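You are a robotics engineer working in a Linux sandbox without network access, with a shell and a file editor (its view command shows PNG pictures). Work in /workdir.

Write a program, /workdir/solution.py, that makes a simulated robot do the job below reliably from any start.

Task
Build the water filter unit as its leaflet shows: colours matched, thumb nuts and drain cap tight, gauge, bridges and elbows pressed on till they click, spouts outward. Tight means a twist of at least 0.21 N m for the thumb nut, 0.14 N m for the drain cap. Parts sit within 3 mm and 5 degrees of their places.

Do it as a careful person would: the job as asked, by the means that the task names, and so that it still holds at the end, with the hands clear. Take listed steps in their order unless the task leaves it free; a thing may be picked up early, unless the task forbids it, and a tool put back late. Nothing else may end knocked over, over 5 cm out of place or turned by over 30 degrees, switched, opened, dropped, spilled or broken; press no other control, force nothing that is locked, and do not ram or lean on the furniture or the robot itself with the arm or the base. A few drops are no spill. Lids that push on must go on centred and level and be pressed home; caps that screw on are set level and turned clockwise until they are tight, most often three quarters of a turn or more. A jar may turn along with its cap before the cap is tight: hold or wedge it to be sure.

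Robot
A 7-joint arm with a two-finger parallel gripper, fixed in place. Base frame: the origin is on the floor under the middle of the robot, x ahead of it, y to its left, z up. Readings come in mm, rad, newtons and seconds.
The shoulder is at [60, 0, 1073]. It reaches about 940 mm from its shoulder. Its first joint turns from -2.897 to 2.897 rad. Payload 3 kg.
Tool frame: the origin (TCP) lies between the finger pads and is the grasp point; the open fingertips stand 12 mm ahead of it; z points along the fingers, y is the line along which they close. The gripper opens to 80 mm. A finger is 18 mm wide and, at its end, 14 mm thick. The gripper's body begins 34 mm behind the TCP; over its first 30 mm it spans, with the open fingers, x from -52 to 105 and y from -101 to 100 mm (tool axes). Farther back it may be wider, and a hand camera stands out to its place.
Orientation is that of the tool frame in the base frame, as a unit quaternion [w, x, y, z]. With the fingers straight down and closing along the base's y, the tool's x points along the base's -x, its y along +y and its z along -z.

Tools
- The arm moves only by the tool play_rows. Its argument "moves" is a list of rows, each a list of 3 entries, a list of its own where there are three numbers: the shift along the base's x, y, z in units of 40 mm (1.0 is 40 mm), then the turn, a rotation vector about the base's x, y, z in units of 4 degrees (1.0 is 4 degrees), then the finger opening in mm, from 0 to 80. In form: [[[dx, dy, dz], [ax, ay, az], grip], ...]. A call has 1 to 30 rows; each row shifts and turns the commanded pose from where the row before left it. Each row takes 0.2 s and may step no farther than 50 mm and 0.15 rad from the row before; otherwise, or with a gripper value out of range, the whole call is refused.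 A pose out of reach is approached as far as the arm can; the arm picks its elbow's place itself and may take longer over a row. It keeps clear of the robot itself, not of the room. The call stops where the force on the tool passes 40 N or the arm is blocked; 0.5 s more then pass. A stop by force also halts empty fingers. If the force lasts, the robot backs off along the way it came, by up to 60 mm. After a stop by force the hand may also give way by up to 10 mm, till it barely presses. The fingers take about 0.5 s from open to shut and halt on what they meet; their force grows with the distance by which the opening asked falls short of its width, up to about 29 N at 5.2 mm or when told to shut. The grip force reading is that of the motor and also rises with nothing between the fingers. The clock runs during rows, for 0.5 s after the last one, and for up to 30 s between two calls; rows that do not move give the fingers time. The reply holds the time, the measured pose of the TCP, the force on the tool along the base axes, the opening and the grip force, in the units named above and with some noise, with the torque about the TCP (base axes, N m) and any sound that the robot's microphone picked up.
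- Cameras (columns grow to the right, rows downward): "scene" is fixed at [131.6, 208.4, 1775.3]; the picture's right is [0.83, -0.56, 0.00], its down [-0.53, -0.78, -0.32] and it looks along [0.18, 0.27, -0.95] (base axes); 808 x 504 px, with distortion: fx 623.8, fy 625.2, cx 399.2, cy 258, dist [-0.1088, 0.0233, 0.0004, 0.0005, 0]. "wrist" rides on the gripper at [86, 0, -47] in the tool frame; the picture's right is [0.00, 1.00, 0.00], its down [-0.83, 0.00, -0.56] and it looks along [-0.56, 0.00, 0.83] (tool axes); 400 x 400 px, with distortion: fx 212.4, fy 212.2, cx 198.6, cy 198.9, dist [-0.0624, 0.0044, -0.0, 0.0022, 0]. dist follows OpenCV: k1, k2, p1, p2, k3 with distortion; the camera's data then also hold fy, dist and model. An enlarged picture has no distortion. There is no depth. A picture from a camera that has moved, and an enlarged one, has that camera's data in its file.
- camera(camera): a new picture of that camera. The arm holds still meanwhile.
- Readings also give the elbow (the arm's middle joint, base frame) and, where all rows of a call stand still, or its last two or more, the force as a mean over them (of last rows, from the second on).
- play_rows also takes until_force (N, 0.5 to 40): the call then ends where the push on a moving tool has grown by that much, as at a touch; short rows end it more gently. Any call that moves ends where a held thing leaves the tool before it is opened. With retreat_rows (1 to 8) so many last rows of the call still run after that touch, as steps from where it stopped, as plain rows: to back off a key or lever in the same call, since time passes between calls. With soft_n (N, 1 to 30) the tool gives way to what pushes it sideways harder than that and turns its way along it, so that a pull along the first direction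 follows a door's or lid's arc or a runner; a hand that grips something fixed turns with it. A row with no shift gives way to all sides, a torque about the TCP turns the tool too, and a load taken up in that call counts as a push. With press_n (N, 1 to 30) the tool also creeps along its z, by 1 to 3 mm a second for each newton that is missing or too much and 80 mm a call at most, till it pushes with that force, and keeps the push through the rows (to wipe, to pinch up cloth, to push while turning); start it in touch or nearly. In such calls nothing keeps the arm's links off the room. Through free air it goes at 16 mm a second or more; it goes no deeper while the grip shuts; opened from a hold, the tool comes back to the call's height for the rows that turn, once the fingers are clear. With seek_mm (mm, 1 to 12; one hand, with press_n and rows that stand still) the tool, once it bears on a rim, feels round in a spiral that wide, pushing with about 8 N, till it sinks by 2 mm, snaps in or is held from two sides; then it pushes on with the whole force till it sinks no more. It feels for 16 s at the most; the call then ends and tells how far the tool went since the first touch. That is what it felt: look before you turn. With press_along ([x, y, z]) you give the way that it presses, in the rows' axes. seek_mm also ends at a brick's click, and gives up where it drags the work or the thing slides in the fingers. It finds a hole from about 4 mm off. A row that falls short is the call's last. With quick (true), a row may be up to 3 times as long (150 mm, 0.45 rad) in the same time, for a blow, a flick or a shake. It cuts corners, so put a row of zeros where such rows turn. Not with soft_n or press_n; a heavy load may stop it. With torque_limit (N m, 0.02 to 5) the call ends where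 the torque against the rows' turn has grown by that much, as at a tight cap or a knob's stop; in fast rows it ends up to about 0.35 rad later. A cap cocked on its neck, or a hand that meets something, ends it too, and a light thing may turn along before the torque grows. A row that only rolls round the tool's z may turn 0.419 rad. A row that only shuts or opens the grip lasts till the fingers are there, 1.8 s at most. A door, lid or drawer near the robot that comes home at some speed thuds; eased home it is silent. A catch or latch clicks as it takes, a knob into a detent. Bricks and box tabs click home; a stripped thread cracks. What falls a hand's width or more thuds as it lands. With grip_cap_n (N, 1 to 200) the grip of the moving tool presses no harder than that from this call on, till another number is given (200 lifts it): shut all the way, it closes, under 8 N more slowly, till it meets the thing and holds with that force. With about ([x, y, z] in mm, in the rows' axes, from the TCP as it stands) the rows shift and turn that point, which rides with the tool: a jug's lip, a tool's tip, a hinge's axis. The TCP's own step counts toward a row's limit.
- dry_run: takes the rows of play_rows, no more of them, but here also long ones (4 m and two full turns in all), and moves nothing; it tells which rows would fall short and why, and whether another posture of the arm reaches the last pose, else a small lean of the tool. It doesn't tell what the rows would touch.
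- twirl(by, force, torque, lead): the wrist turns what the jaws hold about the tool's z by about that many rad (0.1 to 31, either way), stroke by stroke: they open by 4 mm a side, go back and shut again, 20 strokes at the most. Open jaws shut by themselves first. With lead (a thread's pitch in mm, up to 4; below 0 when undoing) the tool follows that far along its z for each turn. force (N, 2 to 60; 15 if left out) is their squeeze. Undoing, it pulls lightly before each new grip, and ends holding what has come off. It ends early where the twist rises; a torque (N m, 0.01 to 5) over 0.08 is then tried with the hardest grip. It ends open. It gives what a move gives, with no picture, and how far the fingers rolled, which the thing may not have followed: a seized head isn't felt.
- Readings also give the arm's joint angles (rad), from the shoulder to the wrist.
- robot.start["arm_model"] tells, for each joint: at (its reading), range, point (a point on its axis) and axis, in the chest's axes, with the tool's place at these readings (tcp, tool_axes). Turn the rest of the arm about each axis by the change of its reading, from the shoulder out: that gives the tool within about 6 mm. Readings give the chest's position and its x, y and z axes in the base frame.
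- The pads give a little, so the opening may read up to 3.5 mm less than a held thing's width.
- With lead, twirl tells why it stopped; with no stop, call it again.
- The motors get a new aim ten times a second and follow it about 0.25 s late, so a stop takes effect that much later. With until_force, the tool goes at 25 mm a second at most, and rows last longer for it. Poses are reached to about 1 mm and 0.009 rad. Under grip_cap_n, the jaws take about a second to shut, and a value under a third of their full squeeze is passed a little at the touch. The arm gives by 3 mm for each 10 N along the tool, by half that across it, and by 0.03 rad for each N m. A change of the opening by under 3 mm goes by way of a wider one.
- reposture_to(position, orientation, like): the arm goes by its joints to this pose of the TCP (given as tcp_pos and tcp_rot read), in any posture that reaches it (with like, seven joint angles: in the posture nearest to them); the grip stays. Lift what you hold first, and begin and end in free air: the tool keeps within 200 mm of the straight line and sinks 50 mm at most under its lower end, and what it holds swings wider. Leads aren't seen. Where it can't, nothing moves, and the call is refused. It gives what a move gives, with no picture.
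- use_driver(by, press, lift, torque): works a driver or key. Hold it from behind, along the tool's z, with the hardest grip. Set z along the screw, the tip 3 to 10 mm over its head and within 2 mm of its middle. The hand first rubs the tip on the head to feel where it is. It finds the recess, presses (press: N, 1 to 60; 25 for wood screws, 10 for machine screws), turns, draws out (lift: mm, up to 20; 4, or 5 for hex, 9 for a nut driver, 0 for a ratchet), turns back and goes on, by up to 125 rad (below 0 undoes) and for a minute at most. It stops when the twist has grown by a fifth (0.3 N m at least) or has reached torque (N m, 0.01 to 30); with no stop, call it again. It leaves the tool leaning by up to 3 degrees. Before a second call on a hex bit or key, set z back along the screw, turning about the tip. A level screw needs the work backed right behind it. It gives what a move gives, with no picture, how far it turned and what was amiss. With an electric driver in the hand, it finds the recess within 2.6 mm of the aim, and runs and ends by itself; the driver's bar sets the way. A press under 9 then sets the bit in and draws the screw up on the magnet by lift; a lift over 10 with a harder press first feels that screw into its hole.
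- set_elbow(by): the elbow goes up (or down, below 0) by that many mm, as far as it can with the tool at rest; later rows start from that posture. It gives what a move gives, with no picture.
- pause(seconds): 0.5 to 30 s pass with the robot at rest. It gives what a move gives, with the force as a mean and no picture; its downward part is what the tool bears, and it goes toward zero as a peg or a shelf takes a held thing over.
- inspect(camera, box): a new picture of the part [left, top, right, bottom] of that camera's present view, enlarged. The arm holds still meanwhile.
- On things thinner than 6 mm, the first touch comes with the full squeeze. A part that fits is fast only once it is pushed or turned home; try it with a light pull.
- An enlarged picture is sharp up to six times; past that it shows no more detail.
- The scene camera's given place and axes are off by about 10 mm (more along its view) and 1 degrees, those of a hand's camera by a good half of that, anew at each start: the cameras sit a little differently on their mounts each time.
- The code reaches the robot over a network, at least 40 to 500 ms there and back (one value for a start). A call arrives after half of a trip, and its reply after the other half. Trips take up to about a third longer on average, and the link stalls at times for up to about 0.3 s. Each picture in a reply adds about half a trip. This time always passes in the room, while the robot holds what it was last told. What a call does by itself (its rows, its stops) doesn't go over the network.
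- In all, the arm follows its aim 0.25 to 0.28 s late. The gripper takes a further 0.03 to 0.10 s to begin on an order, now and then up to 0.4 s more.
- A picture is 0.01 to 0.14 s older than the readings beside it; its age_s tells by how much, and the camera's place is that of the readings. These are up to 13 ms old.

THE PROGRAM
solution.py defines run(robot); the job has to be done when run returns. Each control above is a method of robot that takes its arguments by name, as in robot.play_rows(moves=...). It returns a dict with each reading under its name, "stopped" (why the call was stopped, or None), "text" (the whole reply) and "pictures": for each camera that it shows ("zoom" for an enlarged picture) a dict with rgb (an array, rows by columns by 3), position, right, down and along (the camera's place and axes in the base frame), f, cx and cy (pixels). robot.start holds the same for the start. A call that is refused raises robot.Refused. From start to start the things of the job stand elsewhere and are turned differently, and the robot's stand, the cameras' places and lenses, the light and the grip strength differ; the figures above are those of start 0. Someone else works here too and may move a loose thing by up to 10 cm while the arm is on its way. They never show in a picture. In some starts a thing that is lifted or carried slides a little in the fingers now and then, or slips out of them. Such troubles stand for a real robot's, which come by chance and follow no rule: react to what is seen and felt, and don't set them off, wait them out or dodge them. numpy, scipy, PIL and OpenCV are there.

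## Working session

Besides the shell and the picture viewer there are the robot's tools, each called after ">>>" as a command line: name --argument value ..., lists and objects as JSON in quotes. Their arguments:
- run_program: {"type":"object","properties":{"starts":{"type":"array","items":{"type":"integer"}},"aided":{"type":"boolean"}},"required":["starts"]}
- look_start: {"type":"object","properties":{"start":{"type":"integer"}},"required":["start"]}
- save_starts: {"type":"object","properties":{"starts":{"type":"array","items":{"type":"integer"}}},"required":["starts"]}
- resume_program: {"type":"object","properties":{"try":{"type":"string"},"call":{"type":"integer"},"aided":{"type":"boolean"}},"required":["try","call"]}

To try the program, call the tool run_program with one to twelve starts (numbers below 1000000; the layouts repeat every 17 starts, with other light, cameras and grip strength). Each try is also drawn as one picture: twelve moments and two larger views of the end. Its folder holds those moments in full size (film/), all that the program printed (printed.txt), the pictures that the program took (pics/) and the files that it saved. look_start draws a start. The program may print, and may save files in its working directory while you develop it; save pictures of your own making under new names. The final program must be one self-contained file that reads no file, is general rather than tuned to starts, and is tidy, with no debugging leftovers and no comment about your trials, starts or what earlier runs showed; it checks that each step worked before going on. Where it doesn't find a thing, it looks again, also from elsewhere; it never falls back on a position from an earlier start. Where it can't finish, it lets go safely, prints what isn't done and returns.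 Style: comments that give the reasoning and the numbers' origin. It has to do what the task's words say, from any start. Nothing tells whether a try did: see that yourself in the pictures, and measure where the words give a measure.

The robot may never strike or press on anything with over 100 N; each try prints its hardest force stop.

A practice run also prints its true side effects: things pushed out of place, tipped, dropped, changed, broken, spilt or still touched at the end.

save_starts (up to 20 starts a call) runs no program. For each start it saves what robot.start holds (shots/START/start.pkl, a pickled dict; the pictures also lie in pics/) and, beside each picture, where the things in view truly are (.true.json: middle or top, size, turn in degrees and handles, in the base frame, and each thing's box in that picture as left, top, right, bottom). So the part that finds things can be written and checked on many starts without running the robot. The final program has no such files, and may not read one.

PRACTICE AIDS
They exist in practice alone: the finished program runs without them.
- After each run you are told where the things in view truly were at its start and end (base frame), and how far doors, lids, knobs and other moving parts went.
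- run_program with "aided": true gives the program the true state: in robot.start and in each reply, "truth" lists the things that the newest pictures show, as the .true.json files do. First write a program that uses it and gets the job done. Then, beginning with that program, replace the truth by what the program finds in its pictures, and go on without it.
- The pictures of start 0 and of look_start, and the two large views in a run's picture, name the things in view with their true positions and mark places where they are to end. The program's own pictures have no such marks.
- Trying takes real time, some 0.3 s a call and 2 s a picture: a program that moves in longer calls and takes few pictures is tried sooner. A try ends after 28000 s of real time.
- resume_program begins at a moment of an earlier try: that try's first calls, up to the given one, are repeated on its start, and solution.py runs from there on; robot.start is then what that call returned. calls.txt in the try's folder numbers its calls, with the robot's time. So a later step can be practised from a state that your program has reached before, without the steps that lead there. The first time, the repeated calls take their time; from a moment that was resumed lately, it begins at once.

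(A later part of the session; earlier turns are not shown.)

>>> run_program --starts '[6,22,19,26,24,10,16,12,11]' --aided true

```text
start 6: the program ran to its end; ended at 1717 s after 1075 calls; force stops 0; side effects: none; picture: runs/029_start6/film.png
truly, at the start (base frame, mm): filter base middle [322.0, 435.0, 841.0], turned -45.0 degrees; sediment cartridge middle [452.0, 503.0, 814.0], turned -144.0 degrees; carbon cartridge middle [178.0, 624.0, 814.0], turned 90.0 degrees; membrane cartridge middle [545.0, 378.0, 814.0], turned -46.0 degrees; mineral cartridge middle [218.0, 704.0, 814.0], turned 147.0 degrees; seal ring middle [342.0, 608.0, 744.0], turned 50.0 degrees; seal ring middle [375.0, 568.0, 744.0], turned 50.0 degrees; seal ring middle [5.0, 451.0, 744.0], turned 50.0 degrees; seal ring middle [52.0, 666.0, 744.0], turned 164.0 degrees; filter head middle [240.0, 354.0, 757.0], turned -45.0 degrees; pressure gauge middle [247.0, 211.0, 754.0], turned 139.0 degrees; drain cap middle [405.0, 173.0, 749.0], turned -35.0 degrees; thumb nut middle [679.0, 447.0, 748.0], turned -158.0 degrees; thumb nut middle [515.0, 266.0, 748.0], turned -125.0 degrees; bridge pipe middle [109.0, 534.0, 755.0], turned 67.0 degrees; bridge pipe middle [150.0, 287.0, 755.0], turned 93.0 degrees
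truly, at the end (base frame, mm): filter base middle [321.0, 433.0, 841.0], turned -45.0 degrees; sediment cartridge middle [278.0, 510.0, 840.0], turned 11.0 degrees; carbon cartridge middle [318.0, 470.0, 840.0], turned 25.0 degrees; membrane cartridge middle [358.0, 430.0, 840.0], turned -106.0 degrees; mineral cartridge middle [397.0, 390.0, 840.0], turned -143.0 degrees; filter head middle [338.0, 450.0, 921.0], turned -45.0 degrees; pressure gauge middle [256.0, 451.0, 780.0], turned -1.0 degrees; drain cap middle [338.0, 369.0, 775.0], turned -16.0 degrees; thumb nut middle [438.0, 349.0, 934.0], turned -57.0 degrees; thumb nut middle [238.0, 551.0, 934.0], turned -44.0 degrees; bridge pipe middle [377.0, 410.0, 942.0], turned 135.0 degrees; bridge pipe middle [298.0, 490.0, 942.0], turned 135.0 degrees; bridge pipe middle [338.0, 450.0, 942.0], turned 135.0 degrees; inlet elbow middle [265.0, 523.0, 942.0], turned -48.0 degrees; outlet elbow middle [410.0, 377.0, 942.0], turned -47.0 degrees; filter leaflet middle [506.0, 674.0, 873.0], turned -50.0 degrees
[594] Setback: stopped on the way
[1075] Done: the filter unit is built.
[1075] cpu 218 s, rss 441, calls 1076, pictures 172

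start 22: the program ran to its end; ended at 3272 s after 1773 calls; force stops 0; side effects: none; picture: runs/029_start22/film.png
truly, at the start (base frame, mm): filter base middle [268.0, 627.0, 841.0], turned 4.0 degrees; sediment cartridge middle [521.0, 747.0, 814.0], turned 6.0 degrees; carbon cartridge middle [38.0, 647.0, 814.0], turned 4.0 degrees; membrane cartridge middle [530.0, 685.0, 814.0], turned 0.0 degrees; mineral cartridge middle [11.0, 796.0, 814.0], turned -10.0 degrees; seal ring middle [59.0, 709.0, 744.0], turned -41.0 degrees; seal ring middle [-62.0, 583.0, 744.0], turned 138.0 degrees; seal ring middle [248.0, 443.0, 744.0], turned 59.0 degrees; seal ring middle [14.0, 553.0, 744.0], turned -149.0 degrees; filter head middle [246.0, 518.0, 757.0], turned 0.0 degrees; pressure gauge middle [485.0, 514.0, 754.0], turned 16.0 degrees; drain cap middle [537.0, 458.0, 749.0], turned 171.0 degrees; thumb nut middle [320.0, 763.0, 748.0], turned 174.0 degrees; thumb nut middle [421.0, 739.0, 748.0], turned -2.0 degrees; bridge pipe middle [68.0, 449.0, 755.0], turned 89.0 degrees; bridge pipe middle [243.0, 765.0, 755.0], turned 178.0 degrees
truly, at the end (base frame, mm): filter base middle [268.0, 627.0, 841.0], turned 4.0 degrees; sediment cartridge middle [528.0, 570.0, 814.0], turned -35.0 degrees; carbon cartridge middle [38.0, 647.0, 814.0], turned 4.0 degrees; membrane cartridge middle [-22.0, 696.0, 814.0], turned -41.0 degrees; mineral cartridge middle [10.0, 798.0, 814.0], turned -10.0 degrees; seal ring middle [59.0, 709.0, 744.0], turned -41.0 degrees; seal ring middle [-62.0, 583.0, 744.0], turned 138.0 degrees; seal ring middle [248.0, 443.0, 744.0], turned 59.0 degrees; seal ring middle [14.0, 553.0, 744.0], turned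 -149.0 degrees; filter head middle [246.0, 518.0, 757.0], turned 0.0 degrees; pressure gauge middle [213.0, 590.0, 780.0], turned 65.0 degrees; drain cap middle [627.0, 577.0, 756.0], turned 165.0 degrees; thumb nut middle [349.0, 762.0, 748.0], turned -4.0 degrees; bridge pipe middle [68.0, 449.0, 755.0], turned 89.0 degrees; bridge pipe middle [175.0, 440.0, 755.0], turned 4.0 degrees; bridge pipe middle [332.0, 427.0, 755.0], turned 176.0 degrees
[178] Setback: stopped on the way
[367] Setback: stopped on the way
[810] Setback: no way to go on
[905] Setback: the drain cap stands otherwise than it seemed
[1357] Setback: no way to go on
[1771] Setback: no way to go on
[1773] Not done: drain cap, orange cartridge, black cartridge, teal cartridge, green cartridge, seal ring, seal ring, seal ring, seal ring, head, thumb nut, thumb nut, bridge, bridge, bridge, red elbow, blue elbow
[1773] cpu 944 s, rss 560, calls 1774, pictures 525

start 19: the program ran to its end; ended at 2457 s after 1210 calls; force stops 0; side effects: none; picture: runs/029_start19/film.png
truly, at the start (base frame, mm): filter base middle [567.0, 268.0, 841.0], turned -45.0 degrees; sediment cartridge middle [700.0, 306.0, 814.0], turned -45.0 degrees; carbon cartridge middle [380.0, 425.0, 814.0], turned 30.0 degrees; membrane cartridge middle [803.0, 148.0, 814.0], turned 140.0 degrees; mineral cartridge middle [480.0, 491.0, 814.0], turned -175.0 degrees; seal ring middle [517.0, 21.0, 744.0], turned -68.0 degrees; seal ring middle [320.0, 342.0, 744.0], turned -146.0 degrees; seal ring middle [244.0, 377.0, 744.0], turned 80.0 degrees; filter head middle [520.0, 155.0, 757.0], turned -45.0 degrees; pressure gauge middle [895.0, 273.0, 754.0], turned -167.0 degrees; drain cap middle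 [642.0, 336.0, 749.0], turned -138.0 degrees; thumb nut middle [704.0, 127.0, 748.0], turned -50.0 degrees; thumb nut middle [821.0, 218.0, 748.0], turned -60.0 degrees; bridge pipe middle [338.0, 264.0, 755.0], turned -89.0 degrees; bridge pipe middle [500.0, 83.0, 755.0], turned 49.0 degrees; bridge pipe middle [715.0, 39.0, 755.0], turned -20.0 degrees
truly, at the end (base frame, mm): filter base middle [567.0, 269.0, 841.0], turned -45.0 degrees; sediment cartridge middle [524.0, 345.0, 840.0], turned -81.0 degrees; carbon cartridge middle [564.0, 306.0, 840.0], turned -44.0 degrees; membrane cartridge middle [604.0, 266.0, 840.0], turned 116.0 degrees; mineral cartridge middle [643.0, 227.0, 840.0], turned -109.0 degrees; filter head middle [584.0, 286.0, 921.0], turned -45.0 degrees; pressure gauge middle [502.0, 286.0, 780.0], turned 135.0 degrees; drain cap middle [585.0, 204.0, 775.0], turned -153.0 degrees; thumb nut middle [483.0, 386.0, 934.0], turned -160.0 degrees; thumb nut middle [684.0, 186.0, 934.0], turned -76.0 degrees; bridge pipe middle [624.0, 246.0, 942.0], turned -45.0 degrees; bridge pipe middle [584.0, 286.0, 942.0], turned 135.0 degrees; bridge pipe middle [544.0, 325.0, 942.0], turned 135.0 degrees; inlet elbow middle [511.0, 359.0, 942.0], turned -45.0 degrees; outlet elbow middle [657.0, 213.0, 942.0], turned -44.0 degrees; filter leaflet middle [709.0, 516.0, 873.0], turned -40.0 degrees
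[291] Setback: the gauge isn't where it was
[666] Setback: the seal ring isn't where it was
[1210] Done: the filter unit is built.
[1210] cpu 275 s, rss 434, calls 1211, pictures 204

start 26: the program ran to its end; ended at 2355 s after 1373 calls; force stops 0; side effects: none; picture: runs/029_start26/film.png
truly, at the start (base frame, mm): filter base middle [605.0, 364.0, 841.0], turned -45.0 degrees; sediment cartridge middle [725.0, 434.0, 814.0], turned 170.0 degrees; carbon cartridge middle [390.0, 592.0, 814.0], turned -130.0 degrees; membrane cartridge middle [762.0, 181.0, 814.0], turned -62.0 degrees; mineral cartridge middle [485.0, 562.0, 814.0], turned 54.0 degrees; seal ring middle [378.0, 302.0, 744.0], turned 165.0 degrees; seal ring middle [404.0, 427.0, 744.0], turned 42.0 degrees; seal ring middle [498.0, 629.0, 744.0], turned 134.0 degrees; seal ring middle [290.0, 529.0, 744.0], turned 90.0 degrees; filter head middle [532.0, 282.0, 757.0], turned -49.0 degrees; pressure gauge middle [812.0, 261.0, 754.0], turned -37.0 degrees; drain cap middle [667.0, 143.0, 749.0], turned -44.0 degrees; thumb nut middle [861.0, 321.0, 748.0], turned 110.0 degrees; thumb nut middle [744.0, 360.0, 748.0], turned 45.0 degrees; bridge pipe middle [415.0, 512.0, 755.0], turned -164.0 degrees; bridge pipe middle [591.0, 88.0, 755.0], turned -111.0 degrees
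truly, at the end (base frame, mm): filter base middle [604.0, 364.0, 841.0], turned -45.0 degrees; sediment cartridge middle [562.0, 440.0, 840.0], turned 76.0 degrees; carbon cartridge middle [602.0, 401.0, 840.0], turned -160.0 degrees; membrane cartridge middle [641.0, 361.0, 840.0], turned -172.0 degrees; mineral cartridge middle [681.0, 321.0, 840.0], turned 5.0 degrees; filter head middle [622.0, 380.0, 921.0], turned -45.0 degrees; pressure gauge middle [540.0, 381.0, 780.0], turned 23.0 degrees; drain cap middle [622.0, 299.0, 775.0], turned -123.0 degrees; thumb nut middle [822.0, 385.0, 748.0], turned 110.0 degrees; thumb nut middle [521.0, 481.0, 934.0], turned -125.0 degrees; bridge pipe middle [415.0, 512.0, 755.0], turned -164.0 degrees; bridge pipe middle [591.0, 88.0, 755.0], turned -111.0 degrees; bridge pipe middle [678.0, 77.0, 755.0], turned 105.0 degrees; inlet elbow middle [425.0, 231.0, 755.0], turned 167.0 degrees; outlet elbow middle [718.0, 117.0, 755.0], turned -130.0 degrees; long peg middle [339.0, 705.0, 808.0], turned -45.0 degrees
[208] Setback: no clear way there
[209] Setback: no clear way there
[210] Setback: no clear way there
[211] Setback: no clear way there
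[212] Setback: no clear way there
[268] Setback: no clear way there
[385] Setback: no clear way there
[898] Setback: stopped on the way
[1134] Setback: no way to go on
[1213] Setback: no way to go on
[1292] Setback: no way to go on
[1371] Setback: no way to go on
[1373] Not done: thumb nut, bridge, bridge, bridge, red elbow, blue elbow
[1373] cpu 488 s, rss 527, calls 1374, pictures 294

start 24: the program ran to its end; ended at 3122 s after 1899 calls; force stops 0; side effects: none; picture: runs/029_start24/film.png
truly, at the start (base frame, mm): filter base middle [374.0, 450.0, 841.0], turned -45.0 degrees; sediment cartridge middle [654.0, 338.0, 814.0], turned -34.0 degrees; carbon cartridge middle [435.0, 554.0, 814.0], turned 162.0 degrees; membrane cartridge middle [737.0, 419.0, 814.0], turned -110.0 degrees; mineral cartridge middle [309.0, 728.0, 814.0], turned 31.0 degrees; seal ring middle [270.0, 274.0, 744.0], turned 17.0 degrees; seal ring middle [131.0, 578.0, 744.0], turned 79.0 degrees; seal ring middle [364.0, 636.0, 744.0], turned 126.0 degrees; seal ring middle [196.0, 470.0, 744.0], turned -28.0 degrees; filter head middle [332.0, 297.0, 757.0], turned -46.0 degrees; pressure gauge middle [515.0, 246.0, 754.0], turned 18.0 degrees; drain cap middle [331.0, 211.0, 749.0], turned 69.0 degrees; thumb nut middle [525.0, 461.0, 748.0], turned 103.0 degrees; thumb nut middle [589.0, 415.0, 748.0], turned -25.0 degrees; bridge pipe middle [19.0, 565.0, 755.0], turned 53.0 degrees; bridge pipe middle [145.0, 433.0, 755.0], turned 161.0 degrees
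truly, at the end (base frame, mm): filter base middle [374.0, 450.0, 841.0], turned -45.0 degrees; sediment cartridge middle [331.0, 527.0, 840.0], turned -48.0 degrees; carbon cartridge middle [370.0, 487.0, 840.0], turned 162.0 degrees; membrane cartridge middle [411.0, 447.0, 840.0], turned -45.0 degrees; mineral cartridge middle [450.0, 408.0, 840.0], turned 71.0 degrees; filter head middle [391.0, 467.0, 921.0], turned -45.0 degrees; pressure gauge middle [309.0, 467.0, 780.0], turned -146.0 degrees; drain cap middle [391.0, 385.0, 775.0], turned 65.0 degrees; thumb nut middle [151.0, 633.0, 748.0], turned -25.0 degrees; thumb nut middle [290.0, 567.0, 934.0], turned 96.0 degrees; bridge pipe middle [19.0, 565.0, 755.0], turned 53.0 degrees; bridge pipe middle [92.0, 500.0, 755.0], turned 164.0 degrees; inlet elbow middle [167.0, 528.0, 755.0], turned -44.0 degrees; outlet elbow middle [571.0, 298.0, 755.0], turned 136.0 degrees; long peg middle [127.0, 776.0, 808.0], turned -45.0 degrees; long peg middle [156.0, 805.0, 808.0], turned -45.0 degrees
[713] Setback: stopped on the way
[868] Setback: the thumb nut has been moved
[940] Setback: the thumb nut isn't where it was
[975] Setback: the thumb nut isn't where it was
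[1122] Setback: the thumb nut stands otherwise than it seemed
[1148] Setback: the thumb nut stands otherwise than it seemed
[1326] Setback: the thumb nut isn't where it was
[1406] Setback: the head didn't come up
[1651] Setback: no way to go on
[1733] Setback: no way to go on
[1815] Setback: no way to go on
[1897] Setback: no way to go on
[1899] Not done: thumb nut, bridge, bridge, bridge, red elbow, blue elbow
[1899] cpu 628 s, rss 542, calls 1900, pictures 454

start 10: the program ran to its end; ended at 4458 s after 2491 calls; force stops 0; side effects: none; picture: runs/029_start10/film.png
truly, at the start (base frame, mm): filter base middle [589.0, 228.0, 841.0], turned -46.0 degrees; sediment cartridge middle [712.0, 284.0, 814.0], turned -43.0 degrees; carbon cartridge middle [296.0, 285.0, 814.0], turned -177.0 degrees; membrane cartridge middle [922.0, 248.0, 814.0], turned -89.0 degrees; mineral cartridge middle [483.0, 403.0, 814.0], turned 137.0 degrees; seal ring middle [481.0, 49.0, 744.0], turned 25.0 degrees; seal ring middle [413.0, 372.0, 744.0], turned -104.0 degrees; seal ring middle [312.0, 389.0, 744.0], turned 149.0 degrees; seal ring middle [232.0, 315.0, 744.0], turned 132.0 degrees; filter head middle [483.0, 182.0, 757.0], turned -45.0 degrees; pressure gauge middle [693.0, 7.0, 754.0], turned -37.0 degrees; drain cap middle [854.0, 215.0, 749.0], turned 143.0 degrees; thumb nut middle [624.0, 30.0, 748.0], turned 76.0 degrees; thumb nut middle [745.0, 80.0, 748.0], turned -17.0 degrees; bridge pipe middle [412.0, 489.0, 755.0], turned 31.0 degrees; bridge pipe middle [404.0, 114.0, 755.0], turned -144.0 degrees
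truly, at the end (base frame, mm): filter base middle [589.0, 228.0, 841.0], turned -46.0 degrees; carbon cartridge middle [587.0, 264.0, 840.0], turned 162.0 degrees; membrane cartridge middle [626.0, 225.0, 840.0], turned -135.0 degrees; mineral cartridge middle [664.0, 184.0, 840.0], turned 162.0 degrees; seal ring middle [626.0, 225.0, 900.0], turned -101.0 degrees; filter head middle [483.0, 182.0, 757.0], turned -45.0 degrees; drain cap middle [605.0, 164.0, 775.0], turned -92.0 degrees; thumb nut middle [624.0, 30.0, 748.0], turned 76.0 degrees; thumb nut middle [745.0, 80.0, 748.0], turned -17.0 degrees; bridge pipe middle [377.0, 443.0, 755.0], turned -47.0 degrees; bridge pipe middle [404.0, 114.0, 755.0], turned -144.0 degrees; bridge pipe middle [534.0, 10.0, 755.0], turned 139.0 degrees; inlet elbow middle [453.0, 101.0, 755.0], turned 14.0 degrees; outlet elbow middle [591.0, -33.0, 755.0], turned 22.0 degrees; filter leaflet middle [736.0, 497.0, 873.0], turned -48.0 degrees
[172] Setback: the red elbow isn't where it was
[244] Setback: stopped on the way
[395] Setback: stopped on the way
[775] Setback: stopped on the way
[1377] Setback: no way to go on
[1750] Setback: no way to go on
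[2120] Setback: no way to go on
[2489] Setback: no way to go on
[2491] Not done: seal ring, head, thumb nut, thumb nut, bridge, bridge, bridge, red elbow, blue elbow
[2491] cpu 1127 s, rss 614, calls 2492, pictures 671

start 16: the program ran to its end; ended at 2062 s after 1329 calls; force stops 0; side effects: none; picture: runs/029_start16/film.png
truly, at the start (base frame, mm): filter base middle [640.0, 329.0, 841.0], turned -45.0 degrees; sediment cartridge middle [771.0, 349.0, 814.0], turned 48.0 degrees; carbon cartridge middle [559.0, 543.0, 814.0], turned -96.0 degrees; membrane cartridge middle [849.0, 232.0, 814.0], turned 65.0 degrees; mineral cartridge middle [330.0, 351.0, 814.0], turned 30.0 degrees; seal ring middle [585.0, 648.0, 744.0], turned 72.0 degrees; seal ring middle [672.0, 443.0, 744.0], turned 59.0 degrees; seal ring middle [367.0, 404.0, 744.0], turned -30.0 degrees; seal ring middle [473.0, 518.0, 744.0], turned 169.0 degrees; filter head middle [559.0, 247.0, 757.0], turned -45.0 degrees; pressure gauge middle [769.0, 151.0, 754.0], turned 167.0 degrees; drain cap middle [536.0, 172.0, 749.0], turned -32.0 degrees; thumb nut middle [659.0, 33.0, 748.0], turned -164.0 degrees; thumb nut middle [702.0, -10.0, 748.0], turned -58.0 degrees; bridge pipe middle [407.0, 284.0, 755.0], turned 33.0 degrees; bridge pipe middle [714.0, 104.0, 755.0], turned -129.0 degrees
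truly, at the end (base frame, mm): filter base middle [642.0, 330.0, 841.0], turned -45.0 degrees; sediment cartridge middle [601.0, 406.0, 840.0], turned 3.0 degrees; carbon cartridge middle [640.0, 366.0, 840.0], turned -151.0 degrees; membrane cartridge middle [679.0, 326.0, 840.0], turned -165.0 degrees; mineral cartridge middle [718.0, 286.0, 840.0], turned 125.0 degrees; filter head middle [659.0, 346.0, 921.0], turned -46.0 degrees; pressure gauge middle [578.0, 348.0, 780.0], turned 157.0 degrees; drain cap middle [659.0, 265.0, 775.0], turned -155.0 degrees; thumb nut middle [759.0, 245.0, 934.0], turned -12.0 degrees; thumb nut middle [559.0, 448.0, 934.0], turned -160.0 degrees; bridge pipe middle [659.0, 346.0, 942.0], turned 134.0 degrees; bridge pipe middle [620.0, 386.0, 942.0], turned -46.0 degrees; bridge pipe middle [699.0, 306.0, 942.0], turned 134.0 degrees; inlet elbow middle [587.0, 420.0, 942.0], turned -45.0 degrees; outlet elbow middle [732.0, 272.0, 942.0], turned -45.0 degrees; filter leaflet middle [831.0, 502.0, 873.0], turned -47.0 degrees
[545] Setback: the seal ring isn't where it was
[1091] Setback: the red elbow didn't click
[1329] Done: the filter unit is built.
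[1329] cpu 303 s, rss 440, calls 1330, pictures 240

start 12: the program ran to its end; ended at 1949 s after 1228 calls; force stops 0; side effects: none; picture: runs/029_start12/film.png
truly, at the start (base frame, mm): filter base middle [633.0, 315.0, 841.0], turned -46.0 degrees; sediment cartridge middle [841.0, 266.0, 814.0], turned 73.0 degrees; carbon cartridge middle [320.0, 410.0, 814.0], turned -178.0 degrees; membrane cartridge middle [813.0, 147.0, 814.0], turned -26.0 degrees; mineral cartridge middle [574.0, 535.0, 814.0], turned -26.0 degrees; seal ring middle [456.0, 245.0, 744.0], turned -65.0 degrees; seal ring middle [632.0, 465.0, 744.0], turned -138.0 degrees; seal ring middle [469.0, 452.0, 744.0], turned -123.0 degrees; seal ring middle [362.0, 319.0, 744.0], turned -44.0 degrees; filter head middle [543.0, 251.0, 757.0], turned -42.0 degrees; pressure gauge middle [741.0, 46.0, 754.0], turned -158.0 degrees; drain cap middle [797.0, 337.0, 749.0], turned 115.0 degrees; thumb nut middle [683.0, 445.0, 748.0], turned -98.0 degrees; thumb nut middle [702.0, 5.0, 748.0], turned -141.0 degrees; bridge pipe middle [501.0, 601.0, 755.0], turned -134.0 degrees; bridge pipe middle [558.0, 131.0, 755.0], turned 46.0 degrees
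truly, at the end (base frame, mm): filter base middle [633.0, 316.0, 841.0], turned -46.0 degrees; sediment cartridge middle [592.0, 393.0, 840.0], turned 176.0 degrees; carbon cartridge middle [631.0, 354.0, 840.0], turned 155.0 degrees; membrane cartridge middle [670.0, 313.0, 840.0], turned -168.0 degrees; mineral cartridge middle [709.0, 272.0, 840.0], turned 52.0 degrees; filter head middle [651.0, 334.0, 921.0], turned -46.0 degrees; pressure gauge middle [569.0, 336.0, 780.0], turned -14.0 degrees; drain cap middle [649.0, 252.0, 775.0], turned 139.0 degrees; thumb nut middle [749.0, 230.0, 934.0], turned -132.0 degrees; thumb nut middle [553.0, 436.0, 934.0], turned 117.0 degrees; bridge pipe middle [689.0, 293.0, 942.0], turned 133.0 degrees; bridge pipe middle [612.0, 374.0, 942.0], turned 133.0 degrees; bridge pipe middle [651.0, 334.0, 942.0], turned 134.0 degrees; inlet elbow middle [579.0, 408.0, 942.0], turned -44.0 degrees; outlet elbow middle [722.0, 259.0, 942.0], turned -43.0 degrees; filter leaflet middle [856.0, 529.0, 873.0], turned -49.0 degrees
[1228] Not done: the blue elbow may point askew
[1228] cpu 217 s, rss 438, calls 1229, pictures 178

start 11: the program ran to its end; ended at 3642 s after 2151 calls; force stops 0; side effects: none; picture: runs/029_start11/film.png
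truly, at the start (base frame, mm): filter base middle [318.0, 495.0, 841.0], turned -44.0 degrees; sediment cartridge middle [487.0, 483.0, 814.0], turned 150.0 degrees; carbon cartridge middle [239.0, 777.0, 814.0], turned -39.0 degrees; membrane cartridge middle [590.0, 419.0, 814.0], turned -53.0 degrees; mineral cartridge middle [70.0, 706.0, 814.0], turned -113.0 degrees; seal ring middle [62.0, 499.0, 744.0], turned 149.0 degrees; seal ring middle [159.0, 673.0, 744.0], turned -71.0 degrees; seal ring middle [138.0, 613.0, 744.0], turned 173.0 degrees; seal ring middle [270.0, 727.0, 744.0], turned -137.0 degrees; filter head middle [237.0, 414.0, 757.0], turned -43.0 degrees; pressure gauge middle [357.0, 240.0, 754.0], turned -22.0 degrees; drain cap middle [361.0, 679.0, 749.0], turned 74.0 degrees; thumb nut middle [529.0, 376.0, 748.0], turned -67.0 degrees; thumb nut middle [285.0, 274.0, 748.0], turned -88.0 degrees; bridge pipe middle [80.0, 573.0, 755.0], turned 13.0 degrees; bridge pipe middle [439.0, 549.0, 755.0], turned -76.0 degrees
truly, at the end (base frame, mm): filter base middle [318.0, 495.0, 841.0], turned -44.0 degrees; sediment cartridge middle [274.0, 571.0, 840.0], turned 126.0 degrees; carbon cartridge middle [314.0, 532.0, 840.0], turned -168.0 degrees; membrane cartridge middle [354.0, 494.0, 840.0], turned -37.0 degrees; mineral cartridge middle [395.0, 455.0, 840.0], turned -52.0 degrees; filter head middle [334.0, 513.0, 921.0], turned -44.0 degrees; pressure gauge middle [253.0, 512.0, 780.0], turned -151.0 degrees; drain cap middle [336.0, 431.0, 775.0], turned 57.0 degrees; thumb nut middle [436.0, 414.0, 934.0], turned -7.0 degrees; thumb nut middle [232.0, 611.0, 934.0], turned 104.0 degrees; bridge pipe middle [334.0, 513.0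, 942.0], turned -44.0 degrees; bridge pipe middle [453.0, 627.0, 759.0], turned 88.0 degrees; bridge pipe middle [294.0, 552.0, 942.0], turned -44.0 degrees; outlet elbow middle [465.0, 324.0, 755.0], turned 57.0 degrees; short peg middle [87.0, 816.0, 786.0], turned -45.0 degrees; long peg middle [56.0, 847.0, 808.0], turned -45.0 degrees
[179] Setback: stopped on the way
[732] Setback: stopped on the way
[1026] Setback: stopped on the way
[1909] Setback: no way to go on
[1989] Setback: no way to go on
[2069] Setback: no way to go on
[2149] Setback: no way to go on
[2151] Not done: bridge, red elbow, blue elbow
[2151] cpu 723 s, rss 523, calls 2152, pictures 466
```

```bash
cd /workdir; cat > dev/ev.sh <<'EOF'
#!/bin/bash
# shows only the notable lines of a run's dev.txt
grep -E '\*\*|!!|exam|survey|RAKE|FALLEN|TRUE|APPLIED|SEEK' runs/$1/dev.txt | grep -vE '^\*\*\[[0-9]+\] *$' | cut -c1-${2:-300}
EOF
chmod +x dev/ev.sh; for s in 6 22 26; do echo "== $s"; dev/ev.sh 029_start$s; done
```

```text
== 6
#104 survey () missing []
#576 seal ring(-58,133) c0.8 L20 s0.0 pin(1.2,-0.4)0.93 !![593 play_r] heard: thud !![594 repost] stopped: the held thing left the tool; the commanded pose is now the measured one the held thing left the tool; the commanded pose is now the measured one
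**[594] Setback: stopped on the way base(0.1,0.1)0.93
  #619 exam seal ring(-42,156,4) t0 -> (-43,156,4) t0 TRUE(-0.0,-0.0,0.1) t0
#890 bridge(-17,-224) c0.0 L0 s0.0 pin(0.9,1.5)0.87 hold(-0.2,-0.4,0.6)0.41 aim(0.9,0.6)0.66 SEEK end(-0.0,-0.8,-0.3)
#954 bridge(-220,-80) c0.1 L0 s0.0 pin(2.0,1.0)0.88 hold(-0.2,-0.5,0.3)0.37 aim(0.6,0.3)0.71 SEEK end(-0.4,-0.7,-0.6) base(-0.0,-0.0)0.92
**[1075] Done: the filter unit is built.
== 22
#105 survey () missing []
#105 bridge(-16,140)>(-105,-180) c1.0 L10 s0.0 pin(0.1,0.4,-0.5)0.92 hold(-0.2,-0.0,-0.2)0.59 TRUE(-0.1,-0.4,0.4) t2
#162 teal cartridge(265,40)>(-285,90) c0.4 L20 s0.0 pin(-0.6,-0.3)0.92 !![178 play_r] stopped in row 6: the held thing left the tool; the commanded pose is now the measured one
**[178] Setback: stopped on the way base(-0.2,-0.1)0.92
  #206 exam teal cartridge(261,47,74) t0 -> (261,47,74) t0 TRUE(0.2,-0.3,-0.6) t0
#259 green cartridge(-246,188)>(-246,188) c0.0 L10 s0.0 RAKE thumb nut(160,101)>(89,125) c1.6 L10 slant0 pin(0.9,-1.2)0.83 hold(0.4,-0.2,-0.2)0.85 hold(0.5,-0.1,-0.2)0.71
  #317 exam thumb nut(91,130,8) t180 -> (90,129,12) t176 TRUE(0.6,-0.1,-4.7) t0
#349 drain cap(257,-187) c0.8 L0 s0.0 pin(0.2,-0.4)0.87 !![367 repost] heard: thud stopped: the held thing left the tool; the commanded pose is now the measured one the held thing left the tool; the commanded pose is now the measured one
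**[367] Setback: stopped on the way base(0.1,-0.1)0.92
  #396 exam drain cap(355,-73,14) t90 -> TRUE(-0.4,-1.2,2.2) t44
  #406 exam drain cap(101,-18,200) t90 -> TRUE(-102.5,11.6,-99.4) t0
  #409 exam drain cap(202,175,40) t90 -> TRUE(-108.3,-53.4,-31.8) t0
  #491 exam drain cap(88,209,40) t90 -> TRUE(7.6,-78.7,-31.8) t0
  #495 exam drain cap(130,198,40) t90 -> TRUE(-35.7,-71.4,-31.8) t0
  #504 exam drain cap(-203,43,14) t90 -> TRUE(-3.4,53.5,-9.8) t0
#504 survey ((-50, -25.0, 0),) missing ['drain cap']
  #590 exam drain cap(354,-74,14) t90 -> TRUE(0.3,0.6,2.2) t44
  #600 exam drain cap(372,-43,35) t180 -> TRUE(-15.4,-31.6,-19.2) t44
  #613 exam drain cap(-220,191,14) t90 -> TRUE(-25.3,-3.9,60.2) t0
#613 survey ((50, 25.0, 0),) missing ['drain cap']
  #696 exam drain cap(88,209,40) t90 -> TRUE(7.7,-78.8,-31.8) t0
  #700 exam drain cap(131,198,40) t90 -> TRUE(-35.9,-71.2,-31.8) t0
  #709 exam drain cap(-260,101,40) t90 -> TRUE(-24.2,-13.8,34.2) t0
#709 survey ((-50, -25.0, 0),) missing ['drain cap']
  #795 exam drain cap(355,-75,14) t90 -> TRUE(0.2,0.6,2.2) t44
  #799 exam drain cap(130,198,40) t90 -> TRUE(-34.9,-70.8,-31.8) t0
  #810 exam drain cap(371,-44,35) t180 -> TRUE(-14.5,-30.6,-19.2) t44
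#810 survey ((50, 25.0, 0),) missing ['drain cap']
**[810] Setback: no way to go on base(-0.3,0.1)0.92
  #897 exam drain cap(88,209,40) t90 -> (81,189,65) t99 TRUE(13.5,-58.6,-57.3) t0
#897 survey ((-50, -25.0, 0),) missing []
#897 drain cap FALLEN(72,190)>(262,-174) c3.4 L30 s0.0 pin(-8.4,-24.9,8.8)0.50
**[905] Setback: the drain cap stands otherwise than it seemed base(0.1,0.0)0.71 base(-2.8,0.4,-0.8)0.22 base(0.2,-0.2)0.92
  #938 exam drain cap(131,199,40) t90 -> TRUE(-36.0,-71.7,-31.8) t0
  #951 exam drain cap(-219,194,14) t90 -> TRUE(-26.2,-7.3,60.2) t0
  #961 exam drain cap(-358,195,9) t180 -> TRUE(112.9,1.9,64.8) t0
  #1039 exam drain cap(131,198,40) t90 -> TRUE(-36.0,-71.3,-31.8) t0
  #1048 exam drain cap(-202,43,14) t90 -> TRUE(-4.2,53.2,-9.8) t0
  #1057 exam drain cap(-51,246,40) t90 -> TRUE(148.9,-106.8,-31.8) t0
#1057 survey ((-50, -25.0, 0),) missing ['drain cap']
  #1143 exam drain cap(355,-75,14) t90 -> TRUE(-0.1,0.5,2.2) t44
  #1153 exam drain cap(372,-44,35) t180 -> TRUE(-15.1,-31.3,-19.2) t44
  #1156 exam drain cap(138,198,35) t180 -> TRUE(-43.2,-71.8,-27.2) t0
#1156 survey ((50, 25.0, 0),) missing ['drain cap']
  #1240 exam drain cap(-37,-32,40) t90 -> TRUE(-20.1,-2.1,0.2) t0
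  #1243 exam drain cap(147,208,14) t90 -> TRUE(-51.3,-82.6,-5.8) t0
  #1255 exam drain cap(-220,192,14) t90 -> TRUE(-24.9,-4.8,60.2) t0
#1255 survey ((-50, -25.0, 0),) missing ['drain cap']
  #1340 exam drain cap(369,-46,40) t90 -> TRUE(-12.7,-29.6,-23.8) t44
  #1353 exam drain cap(354,-75,14) t90 -> TRUE(0.5,0.4,2.2) t44
  #1357 exam drain cap(152,193,40) t90 -> TRUE(-57.5,-67.2,-31.8) t0
#1357 survey ((50, 25.0, 0),) missing ['drain cap']
**[1357] Setback: no way to go on base(0.0,0.1)0.92
  #1450 exam drain cap(-37,-31,40) t90 -> TRUE(-19.9,-3.7,0.2) t0
  #1462 exam drain cap(-220,192,14) t90 -> TRUE(-24.8,-5.2,60.2) t0
  #1466 exam drain cap(148,208,14) t90 -> TRUE(-52.8,-82.2,-5.8) t0
#1466 survey ((-50, -25.0, 0),) missing ['drain cap']
  #1550 exam drain cap(369,-45,40) t90 -> TRUE(-12.4,-29.8,-23.8) t44
  #1562 exam drain cap(350,-81,40) t90 -> TRUE(4.7,7.1,-23.8) t44
  #1573 exam drain cap(-219,189,14) t90 -> TRUE(-26.2,-2.5,60.2) t0
#1573 survey ((50, 25.0, 0),) missing ['drain cap']
  #1651 exam drain cap(131,198,40) t90 -> TRUE(-35.9,-71.1,-31.8) t0
  #1660 exam drain cap(-50,245,40) t90 -> TRUE(147.9,-105.3,-31.8) t0
  #1669 exam drain cap(370,-41,40) t90 -> TRUE(-13.0,-34.1,-23.8) t44
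#1669 survey ((-50, -25.0, 0),) missing ['drain cap']
  #1756 exam drain cap(355,-75,14) t90 -> TRUE(-0.3,0.7,2.2) t44
  #1768 exam drain cap(369,-46,40) t90 -> TRUE(-12.6,-29.1,-23.8) t44
  #1771 exam drain cap(131,197,40) t90 -> TRUE(-36.3,-70.5,-31.8) t0
#1771 survey ((50, 25.0, 0),) missing ['drain cap']
**[1771] Setback: no way to go on
**[1773] Not done: drain cap, orange cartridge, black cartridge, teal cartridge, green cartridge, seal ring, seal ring, seal ring, seal ring, head, thumb nut, thumb nut, bridge, bridge, bridge, red elbow, blue elbow
== 26
#104 survey () missing []
#191 teal cartridge(59,-210)>(59,-210) c0.0 L30 s0.0 RAKE thumb nut(211,150)>(139,170) c0.9 L30 slant0 pin(0.4,-0.3)0.87
**[208] Setback: no clear way there
**[209] Setback: no clear way there
**[210] Setback: no clear way there
**[211] Setback: no clear way there
**[212] Setback: no clear way there
#253 black cartridge(-314,9)>(-314,9) c0.0 L20 s0.0 RAKE thumb nut(211,151)>(139,170) c0.9 L20 slant0 pin(0.1,-1.1)0.81
**[268] Setback: no clear way there
#295 green cartridge(-225,56)>(-225,56) c0.0 L0 s0.0 RAKE thumb nut(212,150)>(139,170) c1.1 L15 slant15 pin(-0.3,-0.6)0.87 hold-skip hold(-0.1,-0.0,-0.3)0.90
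  #351 exam thumb nut(139,168,8) t0 -> (139,168,13) t176 TRUE(0.0,0.2,-4.6) t0
**[385] Setback: no clear way there
#744 seal ring(-116,-204) c0.1 L0 s0.0 pin(-0.3,0.2)0.93 hold(0.2,3.2,-0.7)0.87*APPLIED aim(-0.8,-0.2)0.89 end(0.2,1.1,-0.4) ver(-0.0,0.7,0.5)0.90
#882 head(8,-109) c0.9 L0 s0.0 SW pin(-1.0,0.1)0.93 !![898 play_r] stopped in row 6: the held thing left the tool; the commanded pose is now the measured one
**[898] Setback: stopped on the way base(0.1,0.2)0.92
  #925 exam head(17,-99,17) t0 -> (16,-99,17) t0 TRUE(-0.7,0.1,0.2) t0
#1134 survey ((-50, -25.0, 0),) missing []
**[1134] Setback: no way to go on base(-0.1,-0.4)0.92
#1213 survey ((-50, -25.0, 0),) missing []
**[1213] Setback: no way to go on base(-0.1,0.3)0.92
#1292 survey ((-50, -25.0, 0),) missing []
**[1292] Setback: no way to go on base(0.2,-0.0)0.92
#1371 survey ((-50, -25.0, 0),) missing []
**[1371] Setback: no way to go on
**[1373] Not done: thumb nut, bridge, bridge, bridge, red elbow, blue elbow
```

```bash
cd /workdir && wc -l src/*.py && ls dev runs | head -120
```

```text
    84 src/00_head.py
   292 src/10_vision.py
   229 src/20_arm.py
   131 src/30_parts.py
    26 src/32_steps.py
    58 src/40_room.py
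   123 src/50_sight.py
   135 src/51_find.py
    90 src/52_relief.py
   171 src/60_plan.py
   407 src/62_grips.py
   217 src/70_scout.py
   329 src/72_hands.py
    97 src/80_job.py
  2389 total
dev:
armview.py
bias.py
build.sh
c2.py
cal0.py
cal1.py
cl.py
cs.py
dg.py
dq.py
ed.py
ev.py
ev.sh
exp2.py
exp_common.py
fa.py
fb.py
fd.py
ff.py
fing.py
fix0.pkl
fix1.pkl
geo1.py
geo2.py
hd.py
hp.py
hv.py
ih.py
ik.py
lay.png
lay.py
lay0.pkl
lay1.pkl
lay10.pkl
lay11.pkl
lay12.pkl
lay13.pkl
lay14.pkl
lay15.pkl
lay16.pkl
lay2.pkl
lay3.pkl
lay4.pkl
lay5.pkl
lay6.pkl
lay7.pkl
lay8.pkl
lay9.pkl
lib.py
lt.py
m0.png
m1.png
m2.png
map.py
mk.sh
mont.py
ov.py
pl.py
pm.py
pts0.npy
pts1.npy
pts10.npy
pts11.npy
pts12.npy
pts13.npy
pts14.npy
pts15.npy
pts16.npy
pts2.npy
pts3.npy
pts4.npy
pts5.npy
pts6.npy
pts7.npy
pts8.npy
pts9.npy
pv.py
pv2.py
rect.py
resume.pkl
rk.py
rs.py
rt.py
sh.py
sh2.py
st.py
sv.py
t.png
t1.png
tile.py
tq.py
tr.py
tri.py
tri2.py
why.py
wrap.py
x_elbow.py
x_stop.py

runs:
002_start0
003_start0
004_start0
005_start0
006_start0
007_start0
008_start0
009_start0
010_start0
011_start0
012_start0
013_start0
014_start0
015_start0
016_start2
016_start8
017_start0
017_start1
017_start2
```

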